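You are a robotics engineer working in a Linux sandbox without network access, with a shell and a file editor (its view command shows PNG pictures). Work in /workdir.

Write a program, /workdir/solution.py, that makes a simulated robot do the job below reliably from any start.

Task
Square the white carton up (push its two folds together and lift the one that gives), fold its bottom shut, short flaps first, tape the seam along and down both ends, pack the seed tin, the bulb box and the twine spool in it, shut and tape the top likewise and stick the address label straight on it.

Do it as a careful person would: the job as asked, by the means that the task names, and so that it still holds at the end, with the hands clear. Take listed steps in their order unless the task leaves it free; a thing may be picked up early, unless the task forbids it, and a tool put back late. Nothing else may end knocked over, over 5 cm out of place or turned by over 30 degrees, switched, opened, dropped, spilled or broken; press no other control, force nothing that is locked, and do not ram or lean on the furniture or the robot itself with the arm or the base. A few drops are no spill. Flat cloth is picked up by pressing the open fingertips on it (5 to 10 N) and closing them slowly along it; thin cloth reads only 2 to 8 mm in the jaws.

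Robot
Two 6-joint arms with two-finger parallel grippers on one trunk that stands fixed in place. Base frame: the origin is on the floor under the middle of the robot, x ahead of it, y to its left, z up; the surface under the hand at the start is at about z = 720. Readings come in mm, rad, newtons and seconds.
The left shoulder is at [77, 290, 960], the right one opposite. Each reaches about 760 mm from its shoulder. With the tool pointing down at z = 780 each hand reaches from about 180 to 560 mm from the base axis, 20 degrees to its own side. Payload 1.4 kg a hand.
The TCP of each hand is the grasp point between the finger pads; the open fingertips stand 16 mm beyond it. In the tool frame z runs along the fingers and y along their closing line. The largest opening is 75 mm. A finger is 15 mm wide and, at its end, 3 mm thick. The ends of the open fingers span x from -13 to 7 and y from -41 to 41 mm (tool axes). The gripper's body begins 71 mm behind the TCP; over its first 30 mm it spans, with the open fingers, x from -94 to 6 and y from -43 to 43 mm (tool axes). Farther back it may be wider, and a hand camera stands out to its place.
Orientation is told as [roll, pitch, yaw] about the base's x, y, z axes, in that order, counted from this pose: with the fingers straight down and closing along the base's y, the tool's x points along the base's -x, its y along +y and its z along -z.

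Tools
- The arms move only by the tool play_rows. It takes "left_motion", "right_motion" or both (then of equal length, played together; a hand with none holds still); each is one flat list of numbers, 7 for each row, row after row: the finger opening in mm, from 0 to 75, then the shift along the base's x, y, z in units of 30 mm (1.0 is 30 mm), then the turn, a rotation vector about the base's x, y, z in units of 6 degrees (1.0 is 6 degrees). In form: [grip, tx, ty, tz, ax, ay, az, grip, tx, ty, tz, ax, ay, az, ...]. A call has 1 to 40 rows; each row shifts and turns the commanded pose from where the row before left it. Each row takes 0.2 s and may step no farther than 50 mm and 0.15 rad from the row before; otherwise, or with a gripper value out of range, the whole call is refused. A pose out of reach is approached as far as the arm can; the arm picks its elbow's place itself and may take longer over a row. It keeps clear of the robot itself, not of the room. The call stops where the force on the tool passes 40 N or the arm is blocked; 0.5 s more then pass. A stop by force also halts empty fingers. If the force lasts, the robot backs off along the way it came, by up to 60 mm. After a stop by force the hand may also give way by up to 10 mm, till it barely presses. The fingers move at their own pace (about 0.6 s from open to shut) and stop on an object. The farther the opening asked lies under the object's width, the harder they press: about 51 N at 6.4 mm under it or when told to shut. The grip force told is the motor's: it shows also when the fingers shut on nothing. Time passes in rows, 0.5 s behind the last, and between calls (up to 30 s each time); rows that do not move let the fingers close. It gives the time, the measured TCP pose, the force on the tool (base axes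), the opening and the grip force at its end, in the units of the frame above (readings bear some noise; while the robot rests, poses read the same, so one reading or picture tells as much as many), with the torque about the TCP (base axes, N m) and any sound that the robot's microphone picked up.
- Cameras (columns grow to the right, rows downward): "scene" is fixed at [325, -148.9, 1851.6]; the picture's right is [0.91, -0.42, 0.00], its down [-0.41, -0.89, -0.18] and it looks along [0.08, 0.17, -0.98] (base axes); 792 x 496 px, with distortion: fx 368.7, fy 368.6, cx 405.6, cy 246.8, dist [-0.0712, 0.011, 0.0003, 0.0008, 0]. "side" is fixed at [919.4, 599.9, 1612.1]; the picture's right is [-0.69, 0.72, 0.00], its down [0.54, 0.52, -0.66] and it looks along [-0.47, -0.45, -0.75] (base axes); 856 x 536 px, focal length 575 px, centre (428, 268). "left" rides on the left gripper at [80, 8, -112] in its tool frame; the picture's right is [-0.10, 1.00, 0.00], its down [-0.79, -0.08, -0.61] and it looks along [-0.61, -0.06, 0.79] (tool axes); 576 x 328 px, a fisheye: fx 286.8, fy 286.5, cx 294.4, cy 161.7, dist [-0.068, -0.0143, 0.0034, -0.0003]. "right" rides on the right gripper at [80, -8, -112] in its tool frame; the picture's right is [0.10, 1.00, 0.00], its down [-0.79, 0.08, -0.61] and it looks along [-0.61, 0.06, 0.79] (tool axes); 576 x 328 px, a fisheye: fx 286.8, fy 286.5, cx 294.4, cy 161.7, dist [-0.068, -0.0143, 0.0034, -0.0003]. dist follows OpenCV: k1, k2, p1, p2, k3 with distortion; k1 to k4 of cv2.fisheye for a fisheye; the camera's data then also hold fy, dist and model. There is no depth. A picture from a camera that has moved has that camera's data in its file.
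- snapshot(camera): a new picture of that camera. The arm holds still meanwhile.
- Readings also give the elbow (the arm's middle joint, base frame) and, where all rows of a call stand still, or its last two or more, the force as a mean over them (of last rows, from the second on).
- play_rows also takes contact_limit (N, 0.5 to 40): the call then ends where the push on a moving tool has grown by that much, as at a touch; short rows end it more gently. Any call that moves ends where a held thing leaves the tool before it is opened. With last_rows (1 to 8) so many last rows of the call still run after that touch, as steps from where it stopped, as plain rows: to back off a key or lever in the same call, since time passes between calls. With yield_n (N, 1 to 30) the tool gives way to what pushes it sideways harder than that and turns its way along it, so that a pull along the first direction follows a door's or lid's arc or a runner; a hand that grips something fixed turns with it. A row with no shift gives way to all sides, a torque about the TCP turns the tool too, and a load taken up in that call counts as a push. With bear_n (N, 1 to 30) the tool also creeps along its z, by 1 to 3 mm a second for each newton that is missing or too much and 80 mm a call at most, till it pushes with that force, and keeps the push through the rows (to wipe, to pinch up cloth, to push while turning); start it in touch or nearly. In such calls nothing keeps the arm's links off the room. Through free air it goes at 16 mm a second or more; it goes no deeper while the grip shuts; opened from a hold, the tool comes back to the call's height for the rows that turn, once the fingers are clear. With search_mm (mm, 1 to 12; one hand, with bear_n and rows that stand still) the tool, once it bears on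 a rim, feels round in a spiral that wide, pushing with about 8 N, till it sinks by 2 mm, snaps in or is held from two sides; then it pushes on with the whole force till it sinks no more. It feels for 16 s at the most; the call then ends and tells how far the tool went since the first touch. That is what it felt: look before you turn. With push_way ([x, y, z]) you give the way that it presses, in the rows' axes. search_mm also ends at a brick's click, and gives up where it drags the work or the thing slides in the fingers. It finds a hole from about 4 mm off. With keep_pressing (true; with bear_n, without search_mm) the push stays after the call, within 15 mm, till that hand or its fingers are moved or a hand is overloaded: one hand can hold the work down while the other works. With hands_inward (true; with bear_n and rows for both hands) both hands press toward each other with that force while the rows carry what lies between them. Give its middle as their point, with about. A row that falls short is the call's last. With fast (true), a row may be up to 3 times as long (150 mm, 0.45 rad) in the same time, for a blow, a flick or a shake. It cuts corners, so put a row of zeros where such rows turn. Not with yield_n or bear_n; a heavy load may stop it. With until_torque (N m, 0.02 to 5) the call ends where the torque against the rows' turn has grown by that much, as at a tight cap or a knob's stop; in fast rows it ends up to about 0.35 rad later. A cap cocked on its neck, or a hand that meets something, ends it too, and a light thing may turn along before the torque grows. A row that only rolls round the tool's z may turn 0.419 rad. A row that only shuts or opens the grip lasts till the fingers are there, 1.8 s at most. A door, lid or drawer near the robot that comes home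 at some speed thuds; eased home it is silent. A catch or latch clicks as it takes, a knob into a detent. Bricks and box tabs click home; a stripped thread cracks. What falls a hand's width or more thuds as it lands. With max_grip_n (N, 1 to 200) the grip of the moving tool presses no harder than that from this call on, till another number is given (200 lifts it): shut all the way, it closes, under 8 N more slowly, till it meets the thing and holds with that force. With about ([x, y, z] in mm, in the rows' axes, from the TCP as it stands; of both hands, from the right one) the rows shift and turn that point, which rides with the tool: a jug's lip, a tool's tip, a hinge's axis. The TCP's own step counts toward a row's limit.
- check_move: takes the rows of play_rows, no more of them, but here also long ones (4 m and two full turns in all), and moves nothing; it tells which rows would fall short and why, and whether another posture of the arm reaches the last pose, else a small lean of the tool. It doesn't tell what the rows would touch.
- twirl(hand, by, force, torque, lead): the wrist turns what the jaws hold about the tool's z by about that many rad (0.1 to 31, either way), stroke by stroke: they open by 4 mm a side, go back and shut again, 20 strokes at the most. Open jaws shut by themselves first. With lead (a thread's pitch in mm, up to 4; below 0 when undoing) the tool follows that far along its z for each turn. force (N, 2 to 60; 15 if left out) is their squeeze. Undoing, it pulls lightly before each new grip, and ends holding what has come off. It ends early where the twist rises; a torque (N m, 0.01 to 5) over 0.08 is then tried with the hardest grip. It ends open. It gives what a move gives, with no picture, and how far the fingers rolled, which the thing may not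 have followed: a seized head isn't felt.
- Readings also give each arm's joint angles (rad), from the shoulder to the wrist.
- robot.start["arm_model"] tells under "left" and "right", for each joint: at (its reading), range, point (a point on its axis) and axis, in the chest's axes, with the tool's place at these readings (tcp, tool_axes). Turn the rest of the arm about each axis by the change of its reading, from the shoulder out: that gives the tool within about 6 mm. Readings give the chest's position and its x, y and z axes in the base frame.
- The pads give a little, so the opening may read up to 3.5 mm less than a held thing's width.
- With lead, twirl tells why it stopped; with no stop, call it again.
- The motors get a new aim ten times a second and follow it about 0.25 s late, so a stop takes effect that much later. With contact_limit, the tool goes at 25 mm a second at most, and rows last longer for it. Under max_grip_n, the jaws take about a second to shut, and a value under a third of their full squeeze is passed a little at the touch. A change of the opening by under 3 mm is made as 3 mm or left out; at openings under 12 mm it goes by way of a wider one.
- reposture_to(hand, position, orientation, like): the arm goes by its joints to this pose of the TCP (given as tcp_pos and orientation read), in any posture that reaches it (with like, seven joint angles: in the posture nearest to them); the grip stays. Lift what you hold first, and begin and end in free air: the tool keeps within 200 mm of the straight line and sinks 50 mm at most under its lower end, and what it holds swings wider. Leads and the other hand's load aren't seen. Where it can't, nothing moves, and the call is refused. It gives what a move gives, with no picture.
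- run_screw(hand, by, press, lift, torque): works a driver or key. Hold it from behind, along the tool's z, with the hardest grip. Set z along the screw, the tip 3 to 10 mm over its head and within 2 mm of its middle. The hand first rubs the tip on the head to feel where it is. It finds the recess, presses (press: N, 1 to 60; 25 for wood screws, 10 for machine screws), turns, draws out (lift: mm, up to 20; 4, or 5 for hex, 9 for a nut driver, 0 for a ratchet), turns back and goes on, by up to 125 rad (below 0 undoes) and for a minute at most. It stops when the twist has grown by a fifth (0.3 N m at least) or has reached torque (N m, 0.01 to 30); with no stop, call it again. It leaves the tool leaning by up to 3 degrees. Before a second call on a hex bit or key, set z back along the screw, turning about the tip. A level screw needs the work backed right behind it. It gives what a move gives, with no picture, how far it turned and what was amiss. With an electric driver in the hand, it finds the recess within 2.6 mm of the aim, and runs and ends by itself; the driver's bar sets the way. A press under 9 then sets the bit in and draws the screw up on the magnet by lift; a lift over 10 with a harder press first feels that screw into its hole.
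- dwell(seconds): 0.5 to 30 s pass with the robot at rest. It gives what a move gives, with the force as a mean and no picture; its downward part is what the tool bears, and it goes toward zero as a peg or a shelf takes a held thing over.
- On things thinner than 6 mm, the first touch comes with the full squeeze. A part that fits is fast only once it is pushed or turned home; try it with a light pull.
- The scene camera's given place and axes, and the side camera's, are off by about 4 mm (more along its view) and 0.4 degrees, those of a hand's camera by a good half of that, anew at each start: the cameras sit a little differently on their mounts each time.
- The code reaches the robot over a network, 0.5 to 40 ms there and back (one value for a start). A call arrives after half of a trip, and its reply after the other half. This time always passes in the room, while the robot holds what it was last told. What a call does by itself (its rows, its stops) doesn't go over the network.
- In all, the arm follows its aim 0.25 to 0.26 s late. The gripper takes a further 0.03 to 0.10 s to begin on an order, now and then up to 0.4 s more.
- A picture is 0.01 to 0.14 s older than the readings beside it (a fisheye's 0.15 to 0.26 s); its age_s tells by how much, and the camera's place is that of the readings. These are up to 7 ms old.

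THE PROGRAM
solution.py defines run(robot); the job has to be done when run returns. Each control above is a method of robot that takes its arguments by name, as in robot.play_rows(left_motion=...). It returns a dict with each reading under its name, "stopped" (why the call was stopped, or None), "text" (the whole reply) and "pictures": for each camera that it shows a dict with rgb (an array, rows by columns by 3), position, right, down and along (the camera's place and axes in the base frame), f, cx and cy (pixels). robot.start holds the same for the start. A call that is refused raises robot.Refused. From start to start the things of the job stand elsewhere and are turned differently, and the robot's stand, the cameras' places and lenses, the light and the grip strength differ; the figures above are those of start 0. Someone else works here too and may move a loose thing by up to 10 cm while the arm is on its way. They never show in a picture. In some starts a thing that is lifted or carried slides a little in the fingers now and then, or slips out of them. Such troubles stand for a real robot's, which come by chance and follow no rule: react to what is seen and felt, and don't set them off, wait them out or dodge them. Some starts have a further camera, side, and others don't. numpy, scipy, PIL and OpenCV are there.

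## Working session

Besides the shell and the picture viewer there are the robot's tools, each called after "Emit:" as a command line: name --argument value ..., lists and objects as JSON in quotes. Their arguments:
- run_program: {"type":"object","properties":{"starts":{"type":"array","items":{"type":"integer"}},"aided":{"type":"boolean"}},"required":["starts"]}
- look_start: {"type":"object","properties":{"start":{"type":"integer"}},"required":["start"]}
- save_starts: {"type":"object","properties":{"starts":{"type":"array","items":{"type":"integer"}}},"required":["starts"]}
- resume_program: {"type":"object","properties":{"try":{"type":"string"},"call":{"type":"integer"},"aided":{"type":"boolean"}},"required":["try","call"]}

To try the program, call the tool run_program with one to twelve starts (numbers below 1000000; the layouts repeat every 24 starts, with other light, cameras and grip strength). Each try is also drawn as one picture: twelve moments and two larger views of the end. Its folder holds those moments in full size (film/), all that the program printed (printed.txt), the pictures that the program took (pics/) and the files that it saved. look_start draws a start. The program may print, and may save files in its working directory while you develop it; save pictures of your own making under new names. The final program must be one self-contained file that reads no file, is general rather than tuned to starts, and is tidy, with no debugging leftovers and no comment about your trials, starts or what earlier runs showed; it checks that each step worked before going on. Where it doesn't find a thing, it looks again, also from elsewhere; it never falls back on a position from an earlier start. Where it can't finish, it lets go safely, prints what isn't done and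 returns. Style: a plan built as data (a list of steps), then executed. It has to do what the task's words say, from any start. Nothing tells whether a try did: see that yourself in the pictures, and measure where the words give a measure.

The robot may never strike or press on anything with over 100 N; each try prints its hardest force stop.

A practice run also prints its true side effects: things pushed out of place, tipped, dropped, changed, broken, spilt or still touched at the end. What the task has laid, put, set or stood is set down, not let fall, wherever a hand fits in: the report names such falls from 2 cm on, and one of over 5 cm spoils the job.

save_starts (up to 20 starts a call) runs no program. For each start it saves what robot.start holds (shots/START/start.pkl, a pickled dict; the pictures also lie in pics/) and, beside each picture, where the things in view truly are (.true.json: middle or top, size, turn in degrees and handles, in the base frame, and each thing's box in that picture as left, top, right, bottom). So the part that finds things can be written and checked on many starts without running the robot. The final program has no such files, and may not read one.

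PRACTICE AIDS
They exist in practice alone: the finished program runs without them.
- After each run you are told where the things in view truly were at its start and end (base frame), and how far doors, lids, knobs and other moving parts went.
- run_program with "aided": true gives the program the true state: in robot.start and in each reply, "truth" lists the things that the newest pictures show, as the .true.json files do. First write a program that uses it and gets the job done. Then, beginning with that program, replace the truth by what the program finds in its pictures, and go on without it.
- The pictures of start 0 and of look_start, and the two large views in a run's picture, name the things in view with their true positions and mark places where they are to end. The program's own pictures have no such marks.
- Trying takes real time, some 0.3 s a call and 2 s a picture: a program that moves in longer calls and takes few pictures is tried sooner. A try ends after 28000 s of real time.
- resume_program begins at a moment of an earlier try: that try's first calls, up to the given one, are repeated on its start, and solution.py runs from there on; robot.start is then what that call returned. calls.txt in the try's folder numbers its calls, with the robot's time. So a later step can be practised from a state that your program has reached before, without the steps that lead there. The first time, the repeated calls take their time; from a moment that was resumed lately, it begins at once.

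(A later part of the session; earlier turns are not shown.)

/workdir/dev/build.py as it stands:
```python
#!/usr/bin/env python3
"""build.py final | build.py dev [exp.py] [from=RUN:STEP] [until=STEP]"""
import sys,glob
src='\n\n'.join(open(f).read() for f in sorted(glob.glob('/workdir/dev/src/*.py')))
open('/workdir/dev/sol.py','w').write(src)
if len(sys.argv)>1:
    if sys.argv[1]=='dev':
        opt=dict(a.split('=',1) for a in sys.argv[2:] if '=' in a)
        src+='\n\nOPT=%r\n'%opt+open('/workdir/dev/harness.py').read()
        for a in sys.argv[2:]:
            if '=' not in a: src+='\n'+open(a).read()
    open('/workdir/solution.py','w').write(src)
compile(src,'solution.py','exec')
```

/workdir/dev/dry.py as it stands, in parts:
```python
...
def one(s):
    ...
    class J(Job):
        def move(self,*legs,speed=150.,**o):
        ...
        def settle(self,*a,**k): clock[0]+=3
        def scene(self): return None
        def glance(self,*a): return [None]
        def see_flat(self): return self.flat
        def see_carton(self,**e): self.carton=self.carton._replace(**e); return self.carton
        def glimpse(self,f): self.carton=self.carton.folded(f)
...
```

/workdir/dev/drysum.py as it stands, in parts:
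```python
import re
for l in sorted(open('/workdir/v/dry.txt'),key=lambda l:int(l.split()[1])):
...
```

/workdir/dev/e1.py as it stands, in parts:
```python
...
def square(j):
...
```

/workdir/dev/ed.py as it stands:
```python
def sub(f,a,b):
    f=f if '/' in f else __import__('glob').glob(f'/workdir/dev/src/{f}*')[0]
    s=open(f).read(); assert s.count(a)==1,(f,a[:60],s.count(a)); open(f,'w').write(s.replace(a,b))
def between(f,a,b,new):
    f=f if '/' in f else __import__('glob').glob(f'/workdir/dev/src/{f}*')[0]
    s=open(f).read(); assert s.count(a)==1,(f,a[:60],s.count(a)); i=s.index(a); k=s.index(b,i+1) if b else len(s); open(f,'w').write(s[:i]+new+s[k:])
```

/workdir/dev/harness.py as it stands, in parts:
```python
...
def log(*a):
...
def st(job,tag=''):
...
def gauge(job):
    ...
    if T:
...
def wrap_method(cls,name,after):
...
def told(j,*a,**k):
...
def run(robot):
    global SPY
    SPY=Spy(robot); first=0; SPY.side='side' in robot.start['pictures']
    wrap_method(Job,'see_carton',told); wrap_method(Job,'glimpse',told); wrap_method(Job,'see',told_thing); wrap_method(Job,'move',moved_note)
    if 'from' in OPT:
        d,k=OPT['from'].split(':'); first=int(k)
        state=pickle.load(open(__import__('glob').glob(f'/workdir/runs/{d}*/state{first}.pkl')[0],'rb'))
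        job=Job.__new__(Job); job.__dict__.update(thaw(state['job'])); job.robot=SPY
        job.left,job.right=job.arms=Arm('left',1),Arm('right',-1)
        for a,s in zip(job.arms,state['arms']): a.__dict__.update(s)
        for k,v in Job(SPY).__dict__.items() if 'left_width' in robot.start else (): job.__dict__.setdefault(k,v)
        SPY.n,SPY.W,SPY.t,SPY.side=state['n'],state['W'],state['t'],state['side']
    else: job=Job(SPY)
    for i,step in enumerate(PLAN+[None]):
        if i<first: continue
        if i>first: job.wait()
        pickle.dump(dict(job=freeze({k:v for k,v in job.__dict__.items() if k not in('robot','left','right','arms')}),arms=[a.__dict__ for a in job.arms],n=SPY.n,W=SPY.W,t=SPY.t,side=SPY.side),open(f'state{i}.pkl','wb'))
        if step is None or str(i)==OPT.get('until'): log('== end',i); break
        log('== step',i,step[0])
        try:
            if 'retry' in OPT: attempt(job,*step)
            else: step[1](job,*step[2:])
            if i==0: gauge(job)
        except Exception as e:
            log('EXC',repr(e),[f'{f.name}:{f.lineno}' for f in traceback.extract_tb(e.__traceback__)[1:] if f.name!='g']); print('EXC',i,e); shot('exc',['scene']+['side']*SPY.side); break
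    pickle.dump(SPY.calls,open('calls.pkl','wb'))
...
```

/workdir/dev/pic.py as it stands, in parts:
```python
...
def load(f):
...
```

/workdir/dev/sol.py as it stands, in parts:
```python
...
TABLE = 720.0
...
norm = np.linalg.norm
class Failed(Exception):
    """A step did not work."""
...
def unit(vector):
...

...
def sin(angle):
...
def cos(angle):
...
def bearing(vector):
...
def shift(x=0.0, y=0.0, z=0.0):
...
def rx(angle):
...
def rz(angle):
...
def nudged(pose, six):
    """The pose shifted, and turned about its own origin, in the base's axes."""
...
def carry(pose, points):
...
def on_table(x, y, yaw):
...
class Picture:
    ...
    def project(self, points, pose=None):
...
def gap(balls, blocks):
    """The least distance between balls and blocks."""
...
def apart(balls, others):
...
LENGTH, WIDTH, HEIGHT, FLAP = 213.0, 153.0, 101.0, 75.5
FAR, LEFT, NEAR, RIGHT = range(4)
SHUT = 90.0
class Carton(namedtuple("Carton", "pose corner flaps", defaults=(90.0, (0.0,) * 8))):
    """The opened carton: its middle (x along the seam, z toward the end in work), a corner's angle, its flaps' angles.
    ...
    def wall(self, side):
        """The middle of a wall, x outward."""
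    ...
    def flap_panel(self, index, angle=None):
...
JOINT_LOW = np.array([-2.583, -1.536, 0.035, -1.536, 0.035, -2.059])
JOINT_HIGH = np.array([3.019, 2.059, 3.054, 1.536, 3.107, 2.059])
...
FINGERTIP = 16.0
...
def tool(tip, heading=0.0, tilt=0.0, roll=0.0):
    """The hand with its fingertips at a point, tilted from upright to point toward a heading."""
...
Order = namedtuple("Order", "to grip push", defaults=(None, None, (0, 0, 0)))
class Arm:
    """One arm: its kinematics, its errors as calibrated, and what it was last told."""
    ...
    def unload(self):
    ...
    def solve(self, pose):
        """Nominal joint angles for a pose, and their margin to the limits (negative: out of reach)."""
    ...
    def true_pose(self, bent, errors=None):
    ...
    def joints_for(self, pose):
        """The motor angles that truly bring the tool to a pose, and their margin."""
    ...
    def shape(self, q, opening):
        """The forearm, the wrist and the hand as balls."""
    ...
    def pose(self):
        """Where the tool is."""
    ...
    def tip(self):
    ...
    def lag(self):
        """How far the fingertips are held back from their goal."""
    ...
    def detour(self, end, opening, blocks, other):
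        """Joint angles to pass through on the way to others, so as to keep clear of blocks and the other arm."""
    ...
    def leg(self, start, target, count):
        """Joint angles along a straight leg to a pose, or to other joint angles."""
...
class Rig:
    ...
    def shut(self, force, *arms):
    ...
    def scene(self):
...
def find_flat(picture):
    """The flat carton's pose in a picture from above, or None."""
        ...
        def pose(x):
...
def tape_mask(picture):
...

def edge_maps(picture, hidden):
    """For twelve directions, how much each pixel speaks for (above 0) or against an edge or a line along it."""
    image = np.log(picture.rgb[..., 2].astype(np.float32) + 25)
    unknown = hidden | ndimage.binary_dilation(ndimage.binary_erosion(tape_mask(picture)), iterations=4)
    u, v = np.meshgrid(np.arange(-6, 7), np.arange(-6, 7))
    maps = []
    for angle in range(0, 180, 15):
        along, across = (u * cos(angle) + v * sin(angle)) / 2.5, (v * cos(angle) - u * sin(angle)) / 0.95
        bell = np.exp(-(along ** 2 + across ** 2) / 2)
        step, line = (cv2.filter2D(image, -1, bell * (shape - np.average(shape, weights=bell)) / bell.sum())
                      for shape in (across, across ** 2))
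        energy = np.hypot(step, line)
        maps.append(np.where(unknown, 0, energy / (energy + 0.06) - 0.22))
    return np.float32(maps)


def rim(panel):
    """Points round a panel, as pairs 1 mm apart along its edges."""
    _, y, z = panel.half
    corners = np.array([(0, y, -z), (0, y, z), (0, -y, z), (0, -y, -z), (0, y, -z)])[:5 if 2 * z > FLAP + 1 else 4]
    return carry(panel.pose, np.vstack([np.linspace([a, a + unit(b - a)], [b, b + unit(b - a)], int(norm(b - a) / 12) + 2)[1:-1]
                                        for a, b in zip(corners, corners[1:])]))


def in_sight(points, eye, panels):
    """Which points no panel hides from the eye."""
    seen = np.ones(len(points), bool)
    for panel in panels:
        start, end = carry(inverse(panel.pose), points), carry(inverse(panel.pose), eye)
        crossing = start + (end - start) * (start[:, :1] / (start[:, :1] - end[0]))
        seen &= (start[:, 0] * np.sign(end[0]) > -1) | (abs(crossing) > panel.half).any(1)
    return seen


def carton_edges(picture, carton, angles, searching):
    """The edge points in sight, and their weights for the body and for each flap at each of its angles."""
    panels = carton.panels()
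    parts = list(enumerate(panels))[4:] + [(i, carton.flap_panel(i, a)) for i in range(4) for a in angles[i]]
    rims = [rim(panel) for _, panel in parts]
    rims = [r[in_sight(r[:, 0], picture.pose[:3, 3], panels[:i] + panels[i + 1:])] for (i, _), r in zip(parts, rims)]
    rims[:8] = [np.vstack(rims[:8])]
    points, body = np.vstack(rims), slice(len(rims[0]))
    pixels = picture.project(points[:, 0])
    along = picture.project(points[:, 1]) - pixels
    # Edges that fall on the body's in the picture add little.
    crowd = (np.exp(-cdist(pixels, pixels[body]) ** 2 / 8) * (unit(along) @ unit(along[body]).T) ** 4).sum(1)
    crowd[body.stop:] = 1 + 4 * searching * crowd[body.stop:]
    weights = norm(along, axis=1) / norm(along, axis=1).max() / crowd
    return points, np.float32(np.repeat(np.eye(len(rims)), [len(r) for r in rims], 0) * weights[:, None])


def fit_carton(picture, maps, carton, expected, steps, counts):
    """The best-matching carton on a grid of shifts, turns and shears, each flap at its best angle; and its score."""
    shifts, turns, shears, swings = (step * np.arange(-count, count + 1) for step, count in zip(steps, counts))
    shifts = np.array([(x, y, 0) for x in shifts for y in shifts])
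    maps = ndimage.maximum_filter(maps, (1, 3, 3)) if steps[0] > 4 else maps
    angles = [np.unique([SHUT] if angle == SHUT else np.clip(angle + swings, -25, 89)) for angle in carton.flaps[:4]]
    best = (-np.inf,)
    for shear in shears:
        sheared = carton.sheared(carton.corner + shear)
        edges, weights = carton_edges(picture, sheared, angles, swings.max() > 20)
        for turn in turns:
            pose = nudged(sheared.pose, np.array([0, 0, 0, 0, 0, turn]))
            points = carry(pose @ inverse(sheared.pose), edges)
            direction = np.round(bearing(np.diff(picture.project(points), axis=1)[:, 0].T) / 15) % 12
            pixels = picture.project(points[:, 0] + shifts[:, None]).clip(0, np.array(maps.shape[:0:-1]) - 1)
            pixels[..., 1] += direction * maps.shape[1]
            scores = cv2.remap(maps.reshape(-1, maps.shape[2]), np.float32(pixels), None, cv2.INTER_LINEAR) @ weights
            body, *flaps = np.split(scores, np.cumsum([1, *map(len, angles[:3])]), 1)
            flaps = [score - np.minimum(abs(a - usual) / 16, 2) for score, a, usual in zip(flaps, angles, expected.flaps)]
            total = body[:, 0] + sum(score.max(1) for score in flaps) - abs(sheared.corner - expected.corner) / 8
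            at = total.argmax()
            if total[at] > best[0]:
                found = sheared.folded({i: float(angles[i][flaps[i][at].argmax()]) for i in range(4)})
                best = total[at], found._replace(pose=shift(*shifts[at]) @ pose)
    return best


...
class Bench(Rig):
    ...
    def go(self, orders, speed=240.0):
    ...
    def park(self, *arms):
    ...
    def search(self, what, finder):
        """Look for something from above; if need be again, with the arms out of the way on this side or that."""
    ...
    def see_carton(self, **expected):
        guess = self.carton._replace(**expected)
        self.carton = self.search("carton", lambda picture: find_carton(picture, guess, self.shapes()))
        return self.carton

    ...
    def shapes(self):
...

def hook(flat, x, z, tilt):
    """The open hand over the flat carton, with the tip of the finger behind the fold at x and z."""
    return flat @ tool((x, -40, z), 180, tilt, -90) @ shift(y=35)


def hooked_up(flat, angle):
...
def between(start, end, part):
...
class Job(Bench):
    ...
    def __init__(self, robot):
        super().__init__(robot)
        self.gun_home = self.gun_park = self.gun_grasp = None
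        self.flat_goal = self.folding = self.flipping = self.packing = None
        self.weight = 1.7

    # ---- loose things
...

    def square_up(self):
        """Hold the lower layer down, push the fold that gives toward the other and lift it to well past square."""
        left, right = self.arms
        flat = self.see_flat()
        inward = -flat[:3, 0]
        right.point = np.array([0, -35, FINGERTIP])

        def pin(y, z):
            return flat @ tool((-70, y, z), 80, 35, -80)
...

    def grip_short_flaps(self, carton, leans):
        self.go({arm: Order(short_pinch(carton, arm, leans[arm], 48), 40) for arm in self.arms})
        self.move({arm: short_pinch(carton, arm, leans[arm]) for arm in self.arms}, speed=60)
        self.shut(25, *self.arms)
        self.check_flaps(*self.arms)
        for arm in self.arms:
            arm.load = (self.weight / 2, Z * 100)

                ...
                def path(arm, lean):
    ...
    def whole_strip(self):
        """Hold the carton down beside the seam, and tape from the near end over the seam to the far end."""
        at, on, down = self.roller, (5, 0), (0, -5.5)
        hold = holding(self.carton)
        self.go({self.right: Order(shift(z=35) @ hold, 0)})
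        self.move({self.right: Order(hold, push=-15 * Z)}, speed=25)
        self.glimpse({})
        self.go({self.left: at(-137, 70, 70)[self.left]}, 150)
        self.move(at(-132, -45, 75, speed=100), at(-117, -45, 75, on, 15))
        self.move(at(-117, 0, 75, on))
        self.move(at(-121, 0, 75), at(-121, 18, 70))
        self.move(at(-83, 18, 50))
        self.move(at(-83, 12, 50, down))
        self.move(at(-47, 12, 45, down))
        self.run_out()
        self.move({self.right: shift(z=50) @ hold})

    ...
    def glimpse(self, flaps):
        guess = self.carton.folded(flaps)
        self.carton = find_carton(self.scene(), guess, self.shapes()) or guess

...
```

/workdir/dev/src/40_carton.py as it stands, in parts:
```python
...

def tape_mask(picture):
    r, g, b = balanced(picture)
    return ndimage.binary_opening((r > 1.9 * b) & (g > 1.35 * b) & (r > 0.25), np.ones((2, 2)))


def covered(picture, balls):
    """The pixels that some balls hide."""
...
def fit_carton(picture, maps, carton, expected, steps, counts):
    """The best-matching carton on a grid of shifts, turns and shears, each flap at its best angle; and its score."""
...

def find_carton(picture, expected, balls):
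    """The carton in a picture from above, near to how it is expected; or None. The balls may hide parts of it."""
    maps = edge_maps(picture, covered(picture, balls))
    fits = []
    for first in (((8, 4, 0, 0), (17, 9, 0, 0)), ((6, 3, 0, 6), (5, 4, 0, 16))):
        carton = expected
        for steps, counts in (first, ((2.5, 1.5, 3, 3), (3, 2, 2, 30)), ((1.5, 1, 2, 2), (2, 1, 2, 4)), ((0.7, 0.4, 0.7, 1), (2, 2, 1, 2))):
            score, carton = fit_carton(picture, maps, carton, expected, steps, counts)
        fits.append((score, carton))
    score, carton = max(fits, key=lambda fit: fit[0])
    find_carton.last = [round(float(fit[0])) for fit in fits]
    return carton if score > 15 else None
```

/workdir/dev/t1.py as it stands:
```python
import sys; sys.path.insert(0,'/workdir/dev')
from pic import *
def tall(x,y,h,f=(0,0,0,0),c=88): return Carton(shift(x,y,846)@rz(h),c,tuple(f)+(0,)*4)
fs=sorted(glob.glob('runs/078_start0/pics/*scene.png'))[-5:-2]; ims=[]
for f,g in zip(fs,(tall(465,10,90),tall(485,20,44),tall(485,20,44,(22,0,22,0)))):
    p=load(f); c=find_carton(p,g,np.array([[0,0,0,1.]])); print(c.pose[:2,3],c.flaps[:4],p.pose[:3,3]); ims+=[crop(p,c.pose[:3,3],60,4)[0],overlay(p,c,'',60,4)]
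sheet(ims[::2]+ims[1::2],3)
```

View /workdir/v/a.png

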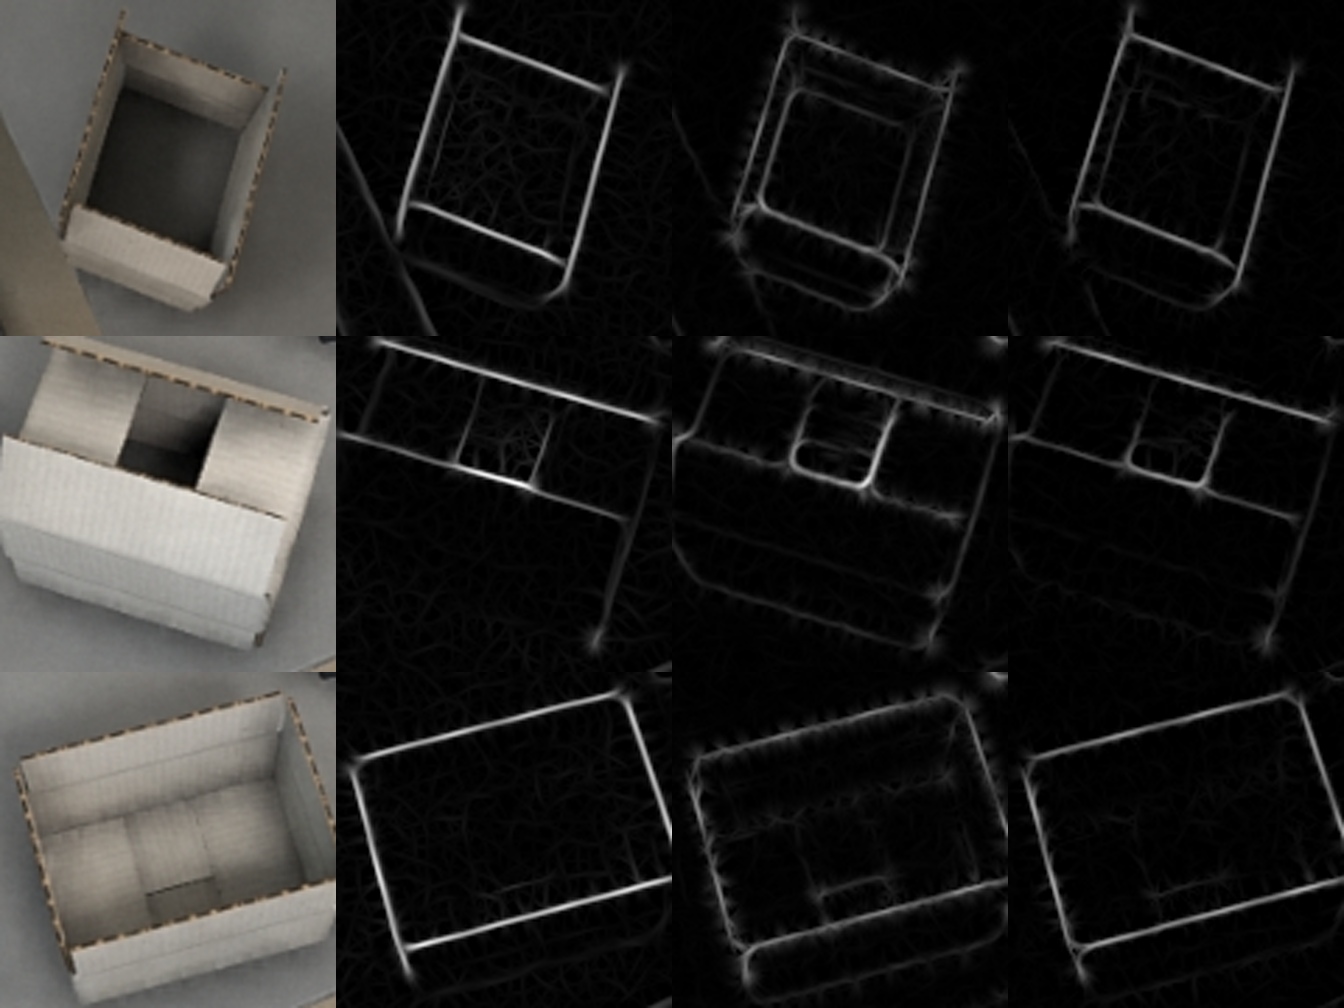

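```bash
cd /workdir; python3 - <<'E'
import sys; sys.path.insert(0,'dev')
from ed import *
between('40','def edge_maps','def in_sight','''def edge_maps(picture, hidden):
    """How much each pixel speaks for (above 0) or against an edge, in twelve directions; then for a brown cut edge."""
    red, _, blue = np.moveaxis(np.log(picture.rgb.astype(np.float32) + 25), 2, 0)
    unknown = hidden | ndimage.binary_dilation(ndimage.binary_erosion(tape_mask(picture)), iterations=4)
    u, v = np.meshgrid(np.arange(-6, 7), np.arange(-6, 7))
    edges, cuts = [], []
    for angle in range(0, 180, 15):
        along, across = (u * cos(angle) + v * sin(angle)) / 2.5, v * cos(angle) - u * sin(angle)
        bell = np.exp(-(along ** 2 + across ** 2) / 2)
        step, line = (bell * (np.average(shape, weights=bell) - shape) / bell.sum() for shape in (across, across ** 2))
        edges.append(np.hypot(cv2.filter2D(blue, -1, step), cv2.filter2D(blue, -1, line)) / 0.06)
        cuts.append(cv2.filter2D(red - blue, -1, line).clip(0) / 0.035)
    strength = np.float32(edges + cuts)
    return (strength / (strength + 1) - 0.22) * ~unknown


def rim(panel):
    """Points round a panel: each with the next 1 mm along the edge and, on a flap, one 1 mm out of the cut."""
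    _, y, z = panel.half
    is_flap = 2 * z < FLAP + 1
    corners = np.array([(0, y, -z), (0, y, z), (0, -y, z), (0, -y, -z), (0, y, -z)])[:5 - is_flap]
    return carry(panel.pose, np.vstack([
        np.linspace(a, b, int(norm(b - a) / 12) + 2)[1:-1, None] + [0 * X, unit(b - a), is_flap * np.cross(unit(b - a), X)]
        for a, b in zip(corners, corners[1:])]))


''')
between('40','def carton_edges','def fit_carton','''def carton_edges(picture, carton, angles, searching):
    """The edge points in sight, which of them show a cut, and their weights for the body and each flap's angles."""
    panels, eye = carton.panels(), picture.pose[:3, 3]
    parts = list(enumerate(panels))[4:] + [(i, carton.flap_panel(i, a)) for i in range(4) for a in angles[i]]
    rims = [rim(panel) for _, panel in parts]
    rims = [r[in_sight(r[:, 0], eye, panels[:i] + panels[i + 1:])] for (i, _), r in zip(parts, rims)]
    rims[:8] = [np.vstack(rims[:8])]
    points, body = np.vstack(rims), len(rims[0])
    pixels = picture.project(points[:, 0])
    along = picture.project(points[:, 1]) - pixels
    # Edges that fall on the body's in the picture add little.
    crowd = (np.exp(-cdist(pixels, pixels[:body]) ** 2 / 8) * (unit(along) @ unit(along[:body]).T) ** 4).sum(1)
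    crowd[body:] = 1 + 4 * searching * crowd[body:]
    facing = ((points[:, 2] - points[:, 0]) * unit(eye - points[:, 0])).sum(1).clip(0.3) - 0.3
    weights = np.repeat(np.eye(len(rims)), [len(r) for r in rims], 0) * norm(along, axis=1, keepdims=True)
    weights = np.vstack([weights * ((1 - facing) / crowd)[:, None], 3 * (weights * facing[:, None])[facing > 0]])
    return (np.vstack([points, points[facing > 0]]), np.arange(len(weights)) >= len(points),
            np.float32(weights / norm(along, axis=1).max()))


''')
sub('40','edges, weights = carton_edges','edges, cut, weights = carton_edges')
sub('40','pixels[..., 1] += direction * maps.shape[1]','pixels[..., 1] += (direction + 12 * cut) * maps.shape[1]')
E
python3 dev/build.py; export OMP_NUM_THREADS=1; python3 dev/t1.py;  python3 dev/t_carton0.py; python3 -c "
import glob,json
print(sorted({tuple(__import__('PIL.Image').Image.open(f).size) for f in glob.glob('/workdir/shots/*/pics/*scene.png')}))"
python3 - <<'E'
import pickle,numpy as np
np.set_printoptions(precision=2,suppress=True)
import sys; sys.path.insert(0,'/workdir/dev')
from sol import *
for s,n in ((9,142),(22,119)):
    C=pickle.load(open(f'/workdir/runs/078_start{s}/calls.pkl','rb')); st=pickle.load(open(f'/workdir/runs/078_start{s}/state8.pkl','rb'))
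    R=Arm('right',-1); P=st['arms'][1]['sent']
    for c in C:
        if st['n']<c[0]<=n+1 and 'right_motion' in c[2]:
            rows=np.reshape(c[2]['right_motion'],(-1,7))
            for i,r in enumerate(rows):
                P=nudged(P,np.r_[r[1:4]*30,r[4:]*6])
                if i%8==0 or i==len(rows)-1: print('  ',R.solve(P)[0])
            print(c[0],len(rows),np.delete(c[3]['right_joint angles'],2),c[3]['time_s'])
    break
E
```

```text
[480.  12.] (2.0, 1.0, 1.0, 2.0) [ 325.  -148.9 1851.6]
[487.2  16.1] (3.0, -1.0, -1.0, 3.0) [ 325.  -148.9 1851.6]
[482.5  13.3] (19.0, -1.0, 23.0, 0.0) [ 325.  -148.9 1851.6]
039 3.7s [58, 55] [533. 118. 797.] 87.5 81.3 [1. 6. 1. 0.]
039 3.8s [66, 66] [531.  99. 796.] 87.5 78.3 [0. 6. 0. 0.]
039 3.8s [68, 66] [530.  94. 797.] 89.1 79.0 [0. 6. 1. 0.]
045 6.1s [72, 72] [439.   0. 846.] 91.1 88.7 [ 1.  2.  0. -1.]
061 5.8s [72, 73] [497.  27. 846.] 41.0 86.3 [0. 1. 2. 0.]
061 5.7s [68, 69] [501.  15. 846.] 50.0 82.7 [17.  2. 25. -3.]
061 4.9s [60, 60] [509.  13. 846.] 48.5 91.0 [82.  2. 88. 32.]
062 4.9s [56, 56] [508.  12. 846.] 48.5 90.3 [80. 34. 82. 30.]
065 4.8s [58, 16] [508.  14. 846.] 48.5 90.3 [82. 47. 80. 44.]
065 1.9s [44, 44] [506.  18. 846.] 47.4 88.0 [90. 90. 90. 90.]
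070 1.7s [29, 29] [474.  13. 846.] 84.5 88.0 [90. 90. 90. 90.]
074 5.5s [72, 72] [489.   6. 772.] 81.6 90.0 [-1.  2.  1.  0.]
[(792, 496)]
   [-0.99 -0.28  1.93  0.94  1.59  0.01]
   [-0.68 -0.51  1.83  0.56  1.86  0.64]
   [-0.37 -0.75  1.74  0.23  2.11  1.2 ]
   [ 3.07 -0.54  1.71  4.46  0.81 -1.49]
   [ 0.11 -0.69  1.8  -0.22  2.26  1.49]
   [ 0.3  -0.41  1.96 -0.4   2.22  1.3 ]
141 40 [ 0.29 -0.42  1.93 -0.36  2.23  1.31] 254.4
   [ 0.32 -0.37  1.98 -0.42  2.21  1.27]
   [ 0.54 -0.05  2.15 -0.62  2.16  1.04]
   [ 0.75  0.28  2.33 -0.82  2.1   0.82]
   [ 0.91  0.52  2.47 -0.93  2.07  0.67]
142 23 [ 0.9   0.46  2.44 -1.01  2.11  0.69] 259.5
   [ 0.91  0.52  2.44 -0.91  2.1   0.69]
   [ 0.89  0.66  2.12 -0.53  2.29  0.81]
143 5 [ 0.9   0.59  2.12 -0.65  2.29  0.81] 261.1
```

```bash
cd /workdir; python3 - <<'E'
import pickle,numpy as np
np.set_printoptions(precision=0,suppress=True)
import sys; sys.path.insert(0,'/workdir/dev')
from sol import *
for s,n in ((9,142),(22,119),(0,138)):
    C=pickle.load(open(f'/workdir/runs/078_start{s}/calls.pkl','rb')); st=pickle.load(open(f'/workdir/runs/078_start{s}/state8.pkl','rb'))
    c0=Carton(*st['job']['carton'][1])
    for k in (0,1):
      R=Arm('right',-1); R.__dict__.update(st['arms'][k]); P=R.sent; out=[]
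      for c in C:
        if st['n']<c[0]<=n and R.name+'_motion' in c[2]:
            for i,r in enumerate(np.reshape(c[2][R.name+'_motion'],(-1,7))):
                P=nudged(P,np.r_[r[1:4]*30,r[4:]*6]); q=R.solve(P)[0]; g=gap(R.shape(q,40),c0.panels())
                if g<50: out.append(f'{g:.0f}{carry(R.true_pose(q),16*Z)}')
      print(s,R.name,*out[:12])
E
```

```text
9 left 41[433. 287. 840.] 28[432. 274. 835.] 16[431. 261. 831.] 9[429. 247. 826.] 15[423. 235. 818.] 24[418. 223. 811.]
9 right 48[478.  -4. 942.] 27[465.   3. 919.] 9[453.  10. 896.] -1[439.  14. 874.] 1[425.  19. 852.] 18[409.  18. 828.] 30[392.  18. 805.]
22 left 42[480. 275. 881.] 27[469. 256. 866.] 19[456. 240. 852.] 2[443. 223. 838.] 6[427. 210. 825.] 23[411. 197. 812.]
22 right 31[462. -24. 923.] 13[450. -17. 900.] 2[437. -13. 878.] -2[423.  -9. 856.] 17[407.  -9. 833.] 28[390. -10. 810.]
0 left 41[422. 257. 836.] 19[418. 229. 830.] 10[407. 208. 820.] 27[395. 186. 811.]
0 right 42[381. -10. 931.] 31[384. -10. 918.] 20[387.  -9. 905.] 13[390.  -9. 892.] 11[392. -10. 879.] 13[394. -11. 865.] 13[395. -13. 852.] 21[392. -18. 832.] 26[389. -24. 812.]
```

```bash
cd /workdir; python3 - <<'E'
import sys; sys.path.insert(0,'dev')
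from ed import *
between('20','    def detour(self','    def leg(self','''    def route(self, end, opening, blocks, other):
        """Eleven sets of joint angles that lead to others, clear of blocks and the other arm."""
        chance = np.random.default_rng(0)

        def room(q):
            balls = self.shape(q, opening)
            return min(gap(balls, blocks), apart(balls, other) - 10, norm(balls[7, :2] - self.base[:2]) - 70)

        def escape(q):
            """Short steps from a tight place into the open."""
            way = [q]
            for _ in range(4):
                if room(q) < 38:
                    steps = q + unit(chance.normal(size=(40, 6))) * [0.08, 0.08, 0.08, 0.12, 0.12, 0.1]
                    q = max([q, *steps.clip(JOINT_LOW + 0.03, JOINT_HIGH - 0.03)],
                            key=lambda step: room(step) + room((way[-1] + step) / 2))
                way.append(q)
            return way
        out, back = escape(self.aim), escape(end)
        wanted, best = min(36, room(out[-1]), room(back[-1])) - 4, (-np.inf, None)
        for spread in np.linspace(0, 0.7, 200):
            via = chance.normal(size=6) * [0.7, 0.7, 0.7, 0.7, 0.7, 1] - [0, 0.8, 0.2, 0, 0, 0]
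            via = np.clip((out[-1] + back[-1]) / 2 + spread * via, JOINT_LOW + [0.2, 0.2, 0.6, 0.1, 0.2, 0.1], JOINT_HIGH - 0.15)
            least = wanted
            for part, q in product(np.linspace(0.07, 1, 12), (out[-1], back[-1])):
                least = min(least, room(q + (via - q) * part))
                if least <= best[0]:
                    break
            else:
                best = least, via
                if least == wanted:
                    break
        if best[0] < min(8, wanted - 8):
            raise Failed(f"the {self.name} arm finds no free way")
        return np.array([*out, best[1], *back[::-1]])

''')
between('20','        ways = {arm: [arm.aim] * 3','    def shut(self','''        ways = {arm: np.tile(arm.aim, (11, 1)) for arm in self.arms}
        for arm, order in orders.items():
            other = self.arms[arm is self.left]
            end = order.to if order.to.ndim == 1 else arm.joints_for(order.to)[0]
            ways[arm] = arm.route(end.clip(JOINT_LOW + 0.03, JOINT_HIGH - 0.03), max(arm.grip, order.grip or 0), blocks,
                                  other.shape(ways[other][-1], other.grip))
        sweeps = [[arm.shape(q, 75) for q in np.linspace(way[:-1], way[1:], 5, axis=1).reshape(-1, 6)]
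                  for arm, way in ways.items()]
        distances = [apart(*pair) for pair in zip(*sweeps)]
        together = min(distances) >= min(40, distances[0], distances[-1]) - 2
        for group in [orders] if together else [[arm] for arm in orders]:
            self.move(*({arm: Order(ways[arm][i], orders[arm].grip if i > 4 else None) for arm in group}
                        for i in range(1, 11) if i == 5 or any((ways[arm][i] != ways[arm][i - 1]).any() for arm in group)),
                      speed=speed)

''')
E
python3 dev/build.py;  OMP_NUM_THREADS=1 python3 dev/dry.py 9 10 > v/dry.txt; cut -c1-40 v/dry.txt; python3 dev/drysum.py; sed -n '/square_up/p' runs/078_start13/trace.txt | tail -5 | dev/sq;  sed -n '/square_up/p' runs/078_start0/trace.txt | tail -5 | dev/sq; grep errors runs/078_start13/log.txt | dev/sq; cat dev/e5.py | cut -c1-260
```

```text
start 9 872s cpu 18s goal y [30, 20, 0, 
start 10 911s cpu 18s goal y [80, 122, 1
9  [30, 20, 0, -20]  | 2.shifted bulb box [480, -500.0]
10  [80, 122, 125, -6]  | 2.shifted bulb box [480, -480.0]; 7.square_up r:feeder -11; 7.square_up r:m7 -0.11; 13.slide r:m7 -0.02; 14.turn_over r:feeder -4; 22.stick_label r:body 3
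103 166s square_up 21 r [481 -82 833] lag[-3 -12 -3] w70
104 170s square_up 22 r [488 122 814] lag[0 -7 -9] w70
105 173s square_up 23 r [478 -36 852] lag[3 0 6] w70
106 176s square_up 24 l [374 100 794] lag[-6 6 -4] w0 r [482 -35 942] lag[-1 -1 -4] w70
107 184s square_up 27 l [215 513 989] lag[0 4 0] w0 r [217 -556 1001] lag[-3 1 -2] w70
129 203s square_up 21 r [477 -102 823] lag[4 1 6] w70
130 207s square_up 22 r [492 102 826] lag[-2 7 -22] w70
131 210s square_up 23 r [480 -41 854] lag[3 -2 4] w70
132 213s square_up 24 l [371 96 794] lag[-2 3 -4] w0 r [479 -44 928] lag[4 1 10] w70
133 221s square_up 27 l [222 528 982] lag[0 2 3] w0 r [234 -525 998] lag[-1 -2 -4] w70
[13 6s] errors [0 0 0 0 0 0 0 0 0 0 0 0 0 0 0] [0 0 0 0 0 0 0 0 0 0 0 0 0 0 0] flat [401.4 -87.5] -91.57348844053953
def drag(j):
  for N in (4,7):
    j.see_flat(); F=j.flat; G=on_table(520,40,-90); log('flat',F[:2,3],bearing(F[:,0]))
    if norm((G-F)[:2,3])<8: break
    spot={a:carry(inverse(F),F[:3,3]+[0,a.side*100,8]) for a in j.arms}
    way={a:unit(carry(G,spot[a])-carry(F,spot[a])) for a in j.arms}
    def hands(F,z,f=0,g=0): return {a:Order(tool(carry(F,spot[a])+z*Z,-a.side*28,20),0,-f*Z+g*way[a]) for a in j.arms}
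    j.move({a:Order(a.joints_for(o.to)[0],0) for a,o in hands(F,120).items()},hands(F,15),{**hands(F,0,N),'speed':20}); st(j,'press')
    j.move({**hands(F,0,N,N*.5),'rows':2},hands(G,0,N,N*.5),speed=40); st(j,'dragged');tr(j,'inside',tag='drag',cams=('side',))
    j.move(hands(G,0),hands(G,100)); j.park()
def hook(F,x,z,t,y=-40,w=70):
    # inner tip of the rear finger at (x,z); fingers lean toward -x
    return F@shift(x,y,z)@tool((0,0,0),180,t,-90)@shift(0,w/2,0)
def loosen(j):
    j.see_flat(); F=j.flat; L,R=j.arms; ex=F[:3,0]
    R.point=np.array([0,-35,16.])
    def rep(*a): log(*a,carry(inverse(F),L.tip),carry(inverse(F),R.tip),L.force,R.force)
    hl=lambda y,z: F@tool((-70,y,z),90,32,-90); hr=lambda x,z,t=17: hook(F,x,z,t)
    log(carry(inverse(F)@hr(195,0),[[0,-35,16],[0,35,16],[-94,0,-65]]))
    j.move({L:Order(L.joints_for(hl(-140,140))[0],0),R:Order(R.joints_for(hr(192,120))[0],70)},{L:hl(-140,30),R:hr(192,30)},{L:hl(-135,7.5),R:hr(192,8),'speed':50}); rep('down'); j.settle(L); rep('settled')
    j.move({L:hl(-118,7.5)},speed=15); rep('in')
    j.move({L:Order(hl(-118,4),push=-12*Z),R:Order(hr(190,1),push=-2*Z),'rows':4}); rep('pin'); tr(j,'inside',tag='pin',cams=('side',))
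    d=-ex
    leg=lambda a,f:{R:Order(hr(28+150*cos(a),150*sin(a)-a*.1,np.interp(a,[0,30,90,140],[17,30,40,50])),push=f*d)}
    j.move({L:Order(hl(-118,4),push=-16*Z-2*d),R:Order(hr(176,1),push=6*d-1*Z),'rows':6}); rep('press')
    j.move(leg(7,5),leg(18,5),speed=25); rep('up'); tr(j,'angles','inside',cams=('side',))
    j.move(*[leg(a,f) for a,f in ((32,4),(50,3))],speed=40); now=50
    for a,back in ((139,75),):
        j.move(*[leg(b,2) for b in np.linspace(now,a,5)[1:]],speed=70); T=tr(j,'angles',tag=f'a{a}',cams=('side',))
        j.move(*[leg(b,0) for b in np.linspace(a,back,5)[1:]],speed=70); now=back; rep('back'); tr(j,'angles',tag=f'back{back}',cams=('side',))
    j.move({R:shift(z=80)@R.goal}); tr(j,'angles',cams=('side',)); tr(j,'angles',cams=('side',))
    j.move({L:hl(-135,15)},{L:hl(-160,100)},speed=60); j.park();  tr(j,'angles','white carton',tag='free')


def grab(C,a,gap,p,yc=0,zc=0,f=0,beta=35):
    # C: frame of the carton's middle, x toward the right wall, y away from the robot, z up
    P=C@shift(-a.side*(105+gap),yc,zc)@rx(90-p)@tool((0,0,0),90-a.side*90,90-beta)
    return Order(P,72,f*a.side*C[:3,0])
def tip(j):
  for attempt in range(1):
    T=tr(j,'white carton','angles'); t=T['white carton']; L,R=j.arms; R.point=16*Z
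    if t['tilt']>45: return
    C=SPY.W@shift(*t['centre'][:2],TABLE+76)@rz(t['yaw'])
    both=lambda C,gap,f=0,dx=0:{a:grab(C@shift(dx),a,gap,24,0,8,f) for a in j.arms}
    j.move({a:Order(a.joints_for(shift(z=160)@o.to)[0],72) for a,o in both(C,50,dx=16).items()})
    j.move(both(C,40,dx=16),{**both(C,3,dx=16),'speed':40},{**both(C,0,14,dx=16),'rows':4}); st(j,'held'); C=C@shift(16)
    G=shift(450,0,TABLE+126)@rz(-90)@rx(-90)
    for u in (0,10,20,30,45,60,75,90):
        P=nudged(C,difference(C,G)*u/90); P[2,3]=TABLE+76*cos(u)+127*sin(u)+22
        j.move(both(P,0,14),speed=50); log(u,L.lag,R.lag); tr(j,'angles','white carton',tag='turn')
        if norm(L.tip-R.tip)<195: break
    else: P=shift(z=4)@G; j.move(both(P,0,14),speed=20)
    j.move({**both(P,0,0),'rows':3},both(P,45),speed=30); tr(j,'angles','white carton',tag='set',cams=('side',))
    j.move(both(shift(-20,0,30)@P,80)); j.park()
    tr(j,'white carton','angles',tag='end')
STEPS=[('begin',Job.begin),('cal',Job.calibrate_arms),('gauge',gauge),('drag',drag),('loosen',loosen),('tip',tip)]
```

```bash
cd /workdir; python3 - <<'E'
import sys; sys.path.insert(0,'dev')
from ed import *
between('55','    def square_up(self):','    def grip_short_flaps','''    def pin_down(self, flat):
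        """Slip the left fingertips onto the narrow rim by which the lower layer sticks out, and press it down."""
        left = self.left
        table = self.touch(left, pin(flat, -145, 0), 10)
        hover = table + self.pin_height
        self.move({left: pin(flat, -145, 0)}, {left: pin(flat, -152, hover + 8)}, {left: pin(flat, -133, hover + 1)}, speed=30)
        self.move({left: pin(flat, -118, hover + left.lag[2])}, speed=15)
        self.move({left: Order(pin(flat, -117, 4), push=-10 * Z), "rows": 4})
        height = left.tip[2] - TABLE - table
        if not 1.5 < height < 7.5:
            self.pin_height = np.clip(self.pin_height + np.sign(4 - height), 6, 10)
            raise Failed("the fingers missed the rim of the lower layer")

    def square_up(self):
        """Hold the lower layer down, push the fold that gives toward the other and lift it to well past square."""
        left, right = self.arms
        flat, start = self.see_lying()
        if start > 68:
            return
        inward = -flat[:3, 0]
        right.point = np.array([0, -35, FINGERTIP])

        def behind(back, up):
            return shift(*-back * inward + up * Z) @ hooked_up(flat, start)

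        def lifted(angle, force):
            return {right: Order(hooked_up(flat, angle), push=force * inward), "speed": np.clip(angle, 25, 70)}
        self.go({left: Order(pin(flat, -145, 60), 0), right: Order(behind(14, 80), 70)})
        self.pin_down(flat)
        self.move({right: behind(14, 8)}, {right: Order(behind(12, 1), push=-2 * Z), "rows": 4}, speed=70)
        self.move({left: Order(pin(flat, -117, 4), push=-16 * Z - 2 * inward),
                   right: Order(behind(-2, 1), push=6 * inward - Z), "rows": 6})
        self.move(*(lifted(angle, force) for angle, force in zip((7, 18, 32, 50, 72, 95, 117, 139), (5, 5, 4, 3, 2, 2, 2, 2))
                    if angle > start))
        self.move(*(lifted(angle, 0) for angle in (123, 107, 91, 75)))
        self.move({right: shift(z=70) @ hooked_up(flat, 72)}, {left: pin(flat, -135, 15), "speed": 60}, {left: pin(flat, -160, 70)})
        right.unload()
        self.carton = lying_carton(flat, 79)
        self.park()
        if self.see_lying()[1] < 68:
            raise Failed("the carton did not open")

''')
sub('55','def hook(flat','''def pin(flat, y, z):
    return flat @ tool((-65, y, z), 80, 35, -80)


def hook(flat''')
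sub('20','    def scene(self):','''    def touch(self, arm, pose, force):
        """Land the fingertips gently, then press; tell how much higher than planned they rest."""
        self.move({arm: shift(z=15) @ pose}, {arm: shift(z=-2) @ pose, "speed": 25}, {arm: Order(pose, push=-force * Z), "rows": 3})
        return -arm.lag[2]

    def scene(self):''')
sub('50','    def see_carton(self','''    def see_lying(self):
        """The pose that the lying carton would have if flat, and how far it is open."""
        self.flat, self.carton = self.search("carton", lambda picture: find_lying(picture, self.flat, self.shapes()))
        return self.flat, self.carton.corner if self.carton else 0

    def see_carton(self''')
sub('50','lambda picture: find_carton(picture, guess, self.shapes())','lambda picture: find_carton(picture, [guess], self.shapes())')
sub('55','find_carton(self.scene(), guess, self.shapes())','find_carton(self.scene(), [guess], self.shapes())')
between('40','def find_carton',None,'''def find_carton(picture, guesses, balls):
    """The carton in a picture from above, starting from guesses at it; or None. The balls may hide parts of it."""
    maps = edge_maps(picture, covered(picture, balls))
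    fits = []
    for guess, coarse in product(guesses, COARSE_GRIDS):
        carton = guess
        for steps, counts in (coarse, *FINE_GRIDS):
            score, carton = fit_carton(picture, maps, carton, guess, steps, counts)
        fits.append((score, carton))
    score, carton = max(fits, key=lambda fit: fit[0])
    find_carton.last = [round(float(fit[0])) for fit in fits]
    return carton if score > (15 if carton.flaps[LEFT] == SHUT else 32) else None


def lying_carton(flat, corner):
    return Carton(flat @ shift(-75, 0, 1.5) @ rx(90) @ rz(180 + corner) @ shift(-WIDTH / 2) @ rz(-corner), corner)


def find_lying(picture, before, balls):
    """The flat carton's pose and None; or, if it is open to some degree, its pose if flat and the carton; or None."""
    flat = find_flat(picture)
    if flat is not None:
        return flat, None
    carton = find_carton(picture, [lying_carton(before, corner) for corner in (79, 58, 38, 18)], balls)
    if carton is None:
        return None
    return on_table(*carton.wall(LEFT)[:2, 3], bearing(-carton.pose[:, 0])) @ shift(75), carton
''')
sub('40','def tape_mask','''# Search grids: the steps of shift, turn, shear and flap angle, and how many of each to either side.
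COARSE_GRIDS = ((8, 4, 0, 0), (17, 9, 0, 0)), ((6, 3, 0, 6), (5, 4, 0, 16))
FINE_GRIDS = ((2.5, 1.5, 3, 3), (3, 2, 2, 30)), ((1.5, 1, 2, 2), (2, 1, 2, 4)), ((0.7, 0.4, 0.7, 1), (2, 2, 1, 2))


def tape_mask''')
sub('55','        self.weight = 1.7\n','        self.weight, self.pin_height = 1.7, 8.0\n')
sub('55','''        self.move({self.right: Order(hold, push=-15 * Z)}, speed=25)
''','''        self.touch(self.right, hold, 15)
''')
sub('dev/harness.py',"wrap_method(Job,'glimpse',told);","wrap_method(Job,'glimpse',told); wrap_method(Job,'see_lying',lambda j,r:told(j) if j.carton else log('flat')); wrap_method(Job,'touch',lambda j,r,*a:log('touch',round(r,1)));")
sub('dev/harness.py',"if i==0: gauge(job)","if i==1: gauge(job)")
sub('dev/dry.py',"        def see_flat(self)","        def see_lying(self): return self.flat,self.carton.corner if self.carton else 0\n        def see_flat(self)")
E
python3 dev/build.py;  OMP_NUM_THREADS=1 python3 dev/dry.py 9 21 > v/dry.txt; python3 dev/drysum.py; python3 dev/build.py dev film=lower_into watch=seed_tin,bulb_box,twine_spool
```

```text
9  [30, 20, 0, -20]  | 2.shifted bulb box [480, -500.0]
21  [70, 20, 112, -20]  | 3.shifted seed tin [400, -320.0]; 6.slide r:m7 -0.03; 14.turn_over r:label 6; 21.touch r:label 3; 21.whole_strip r:label 2
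```

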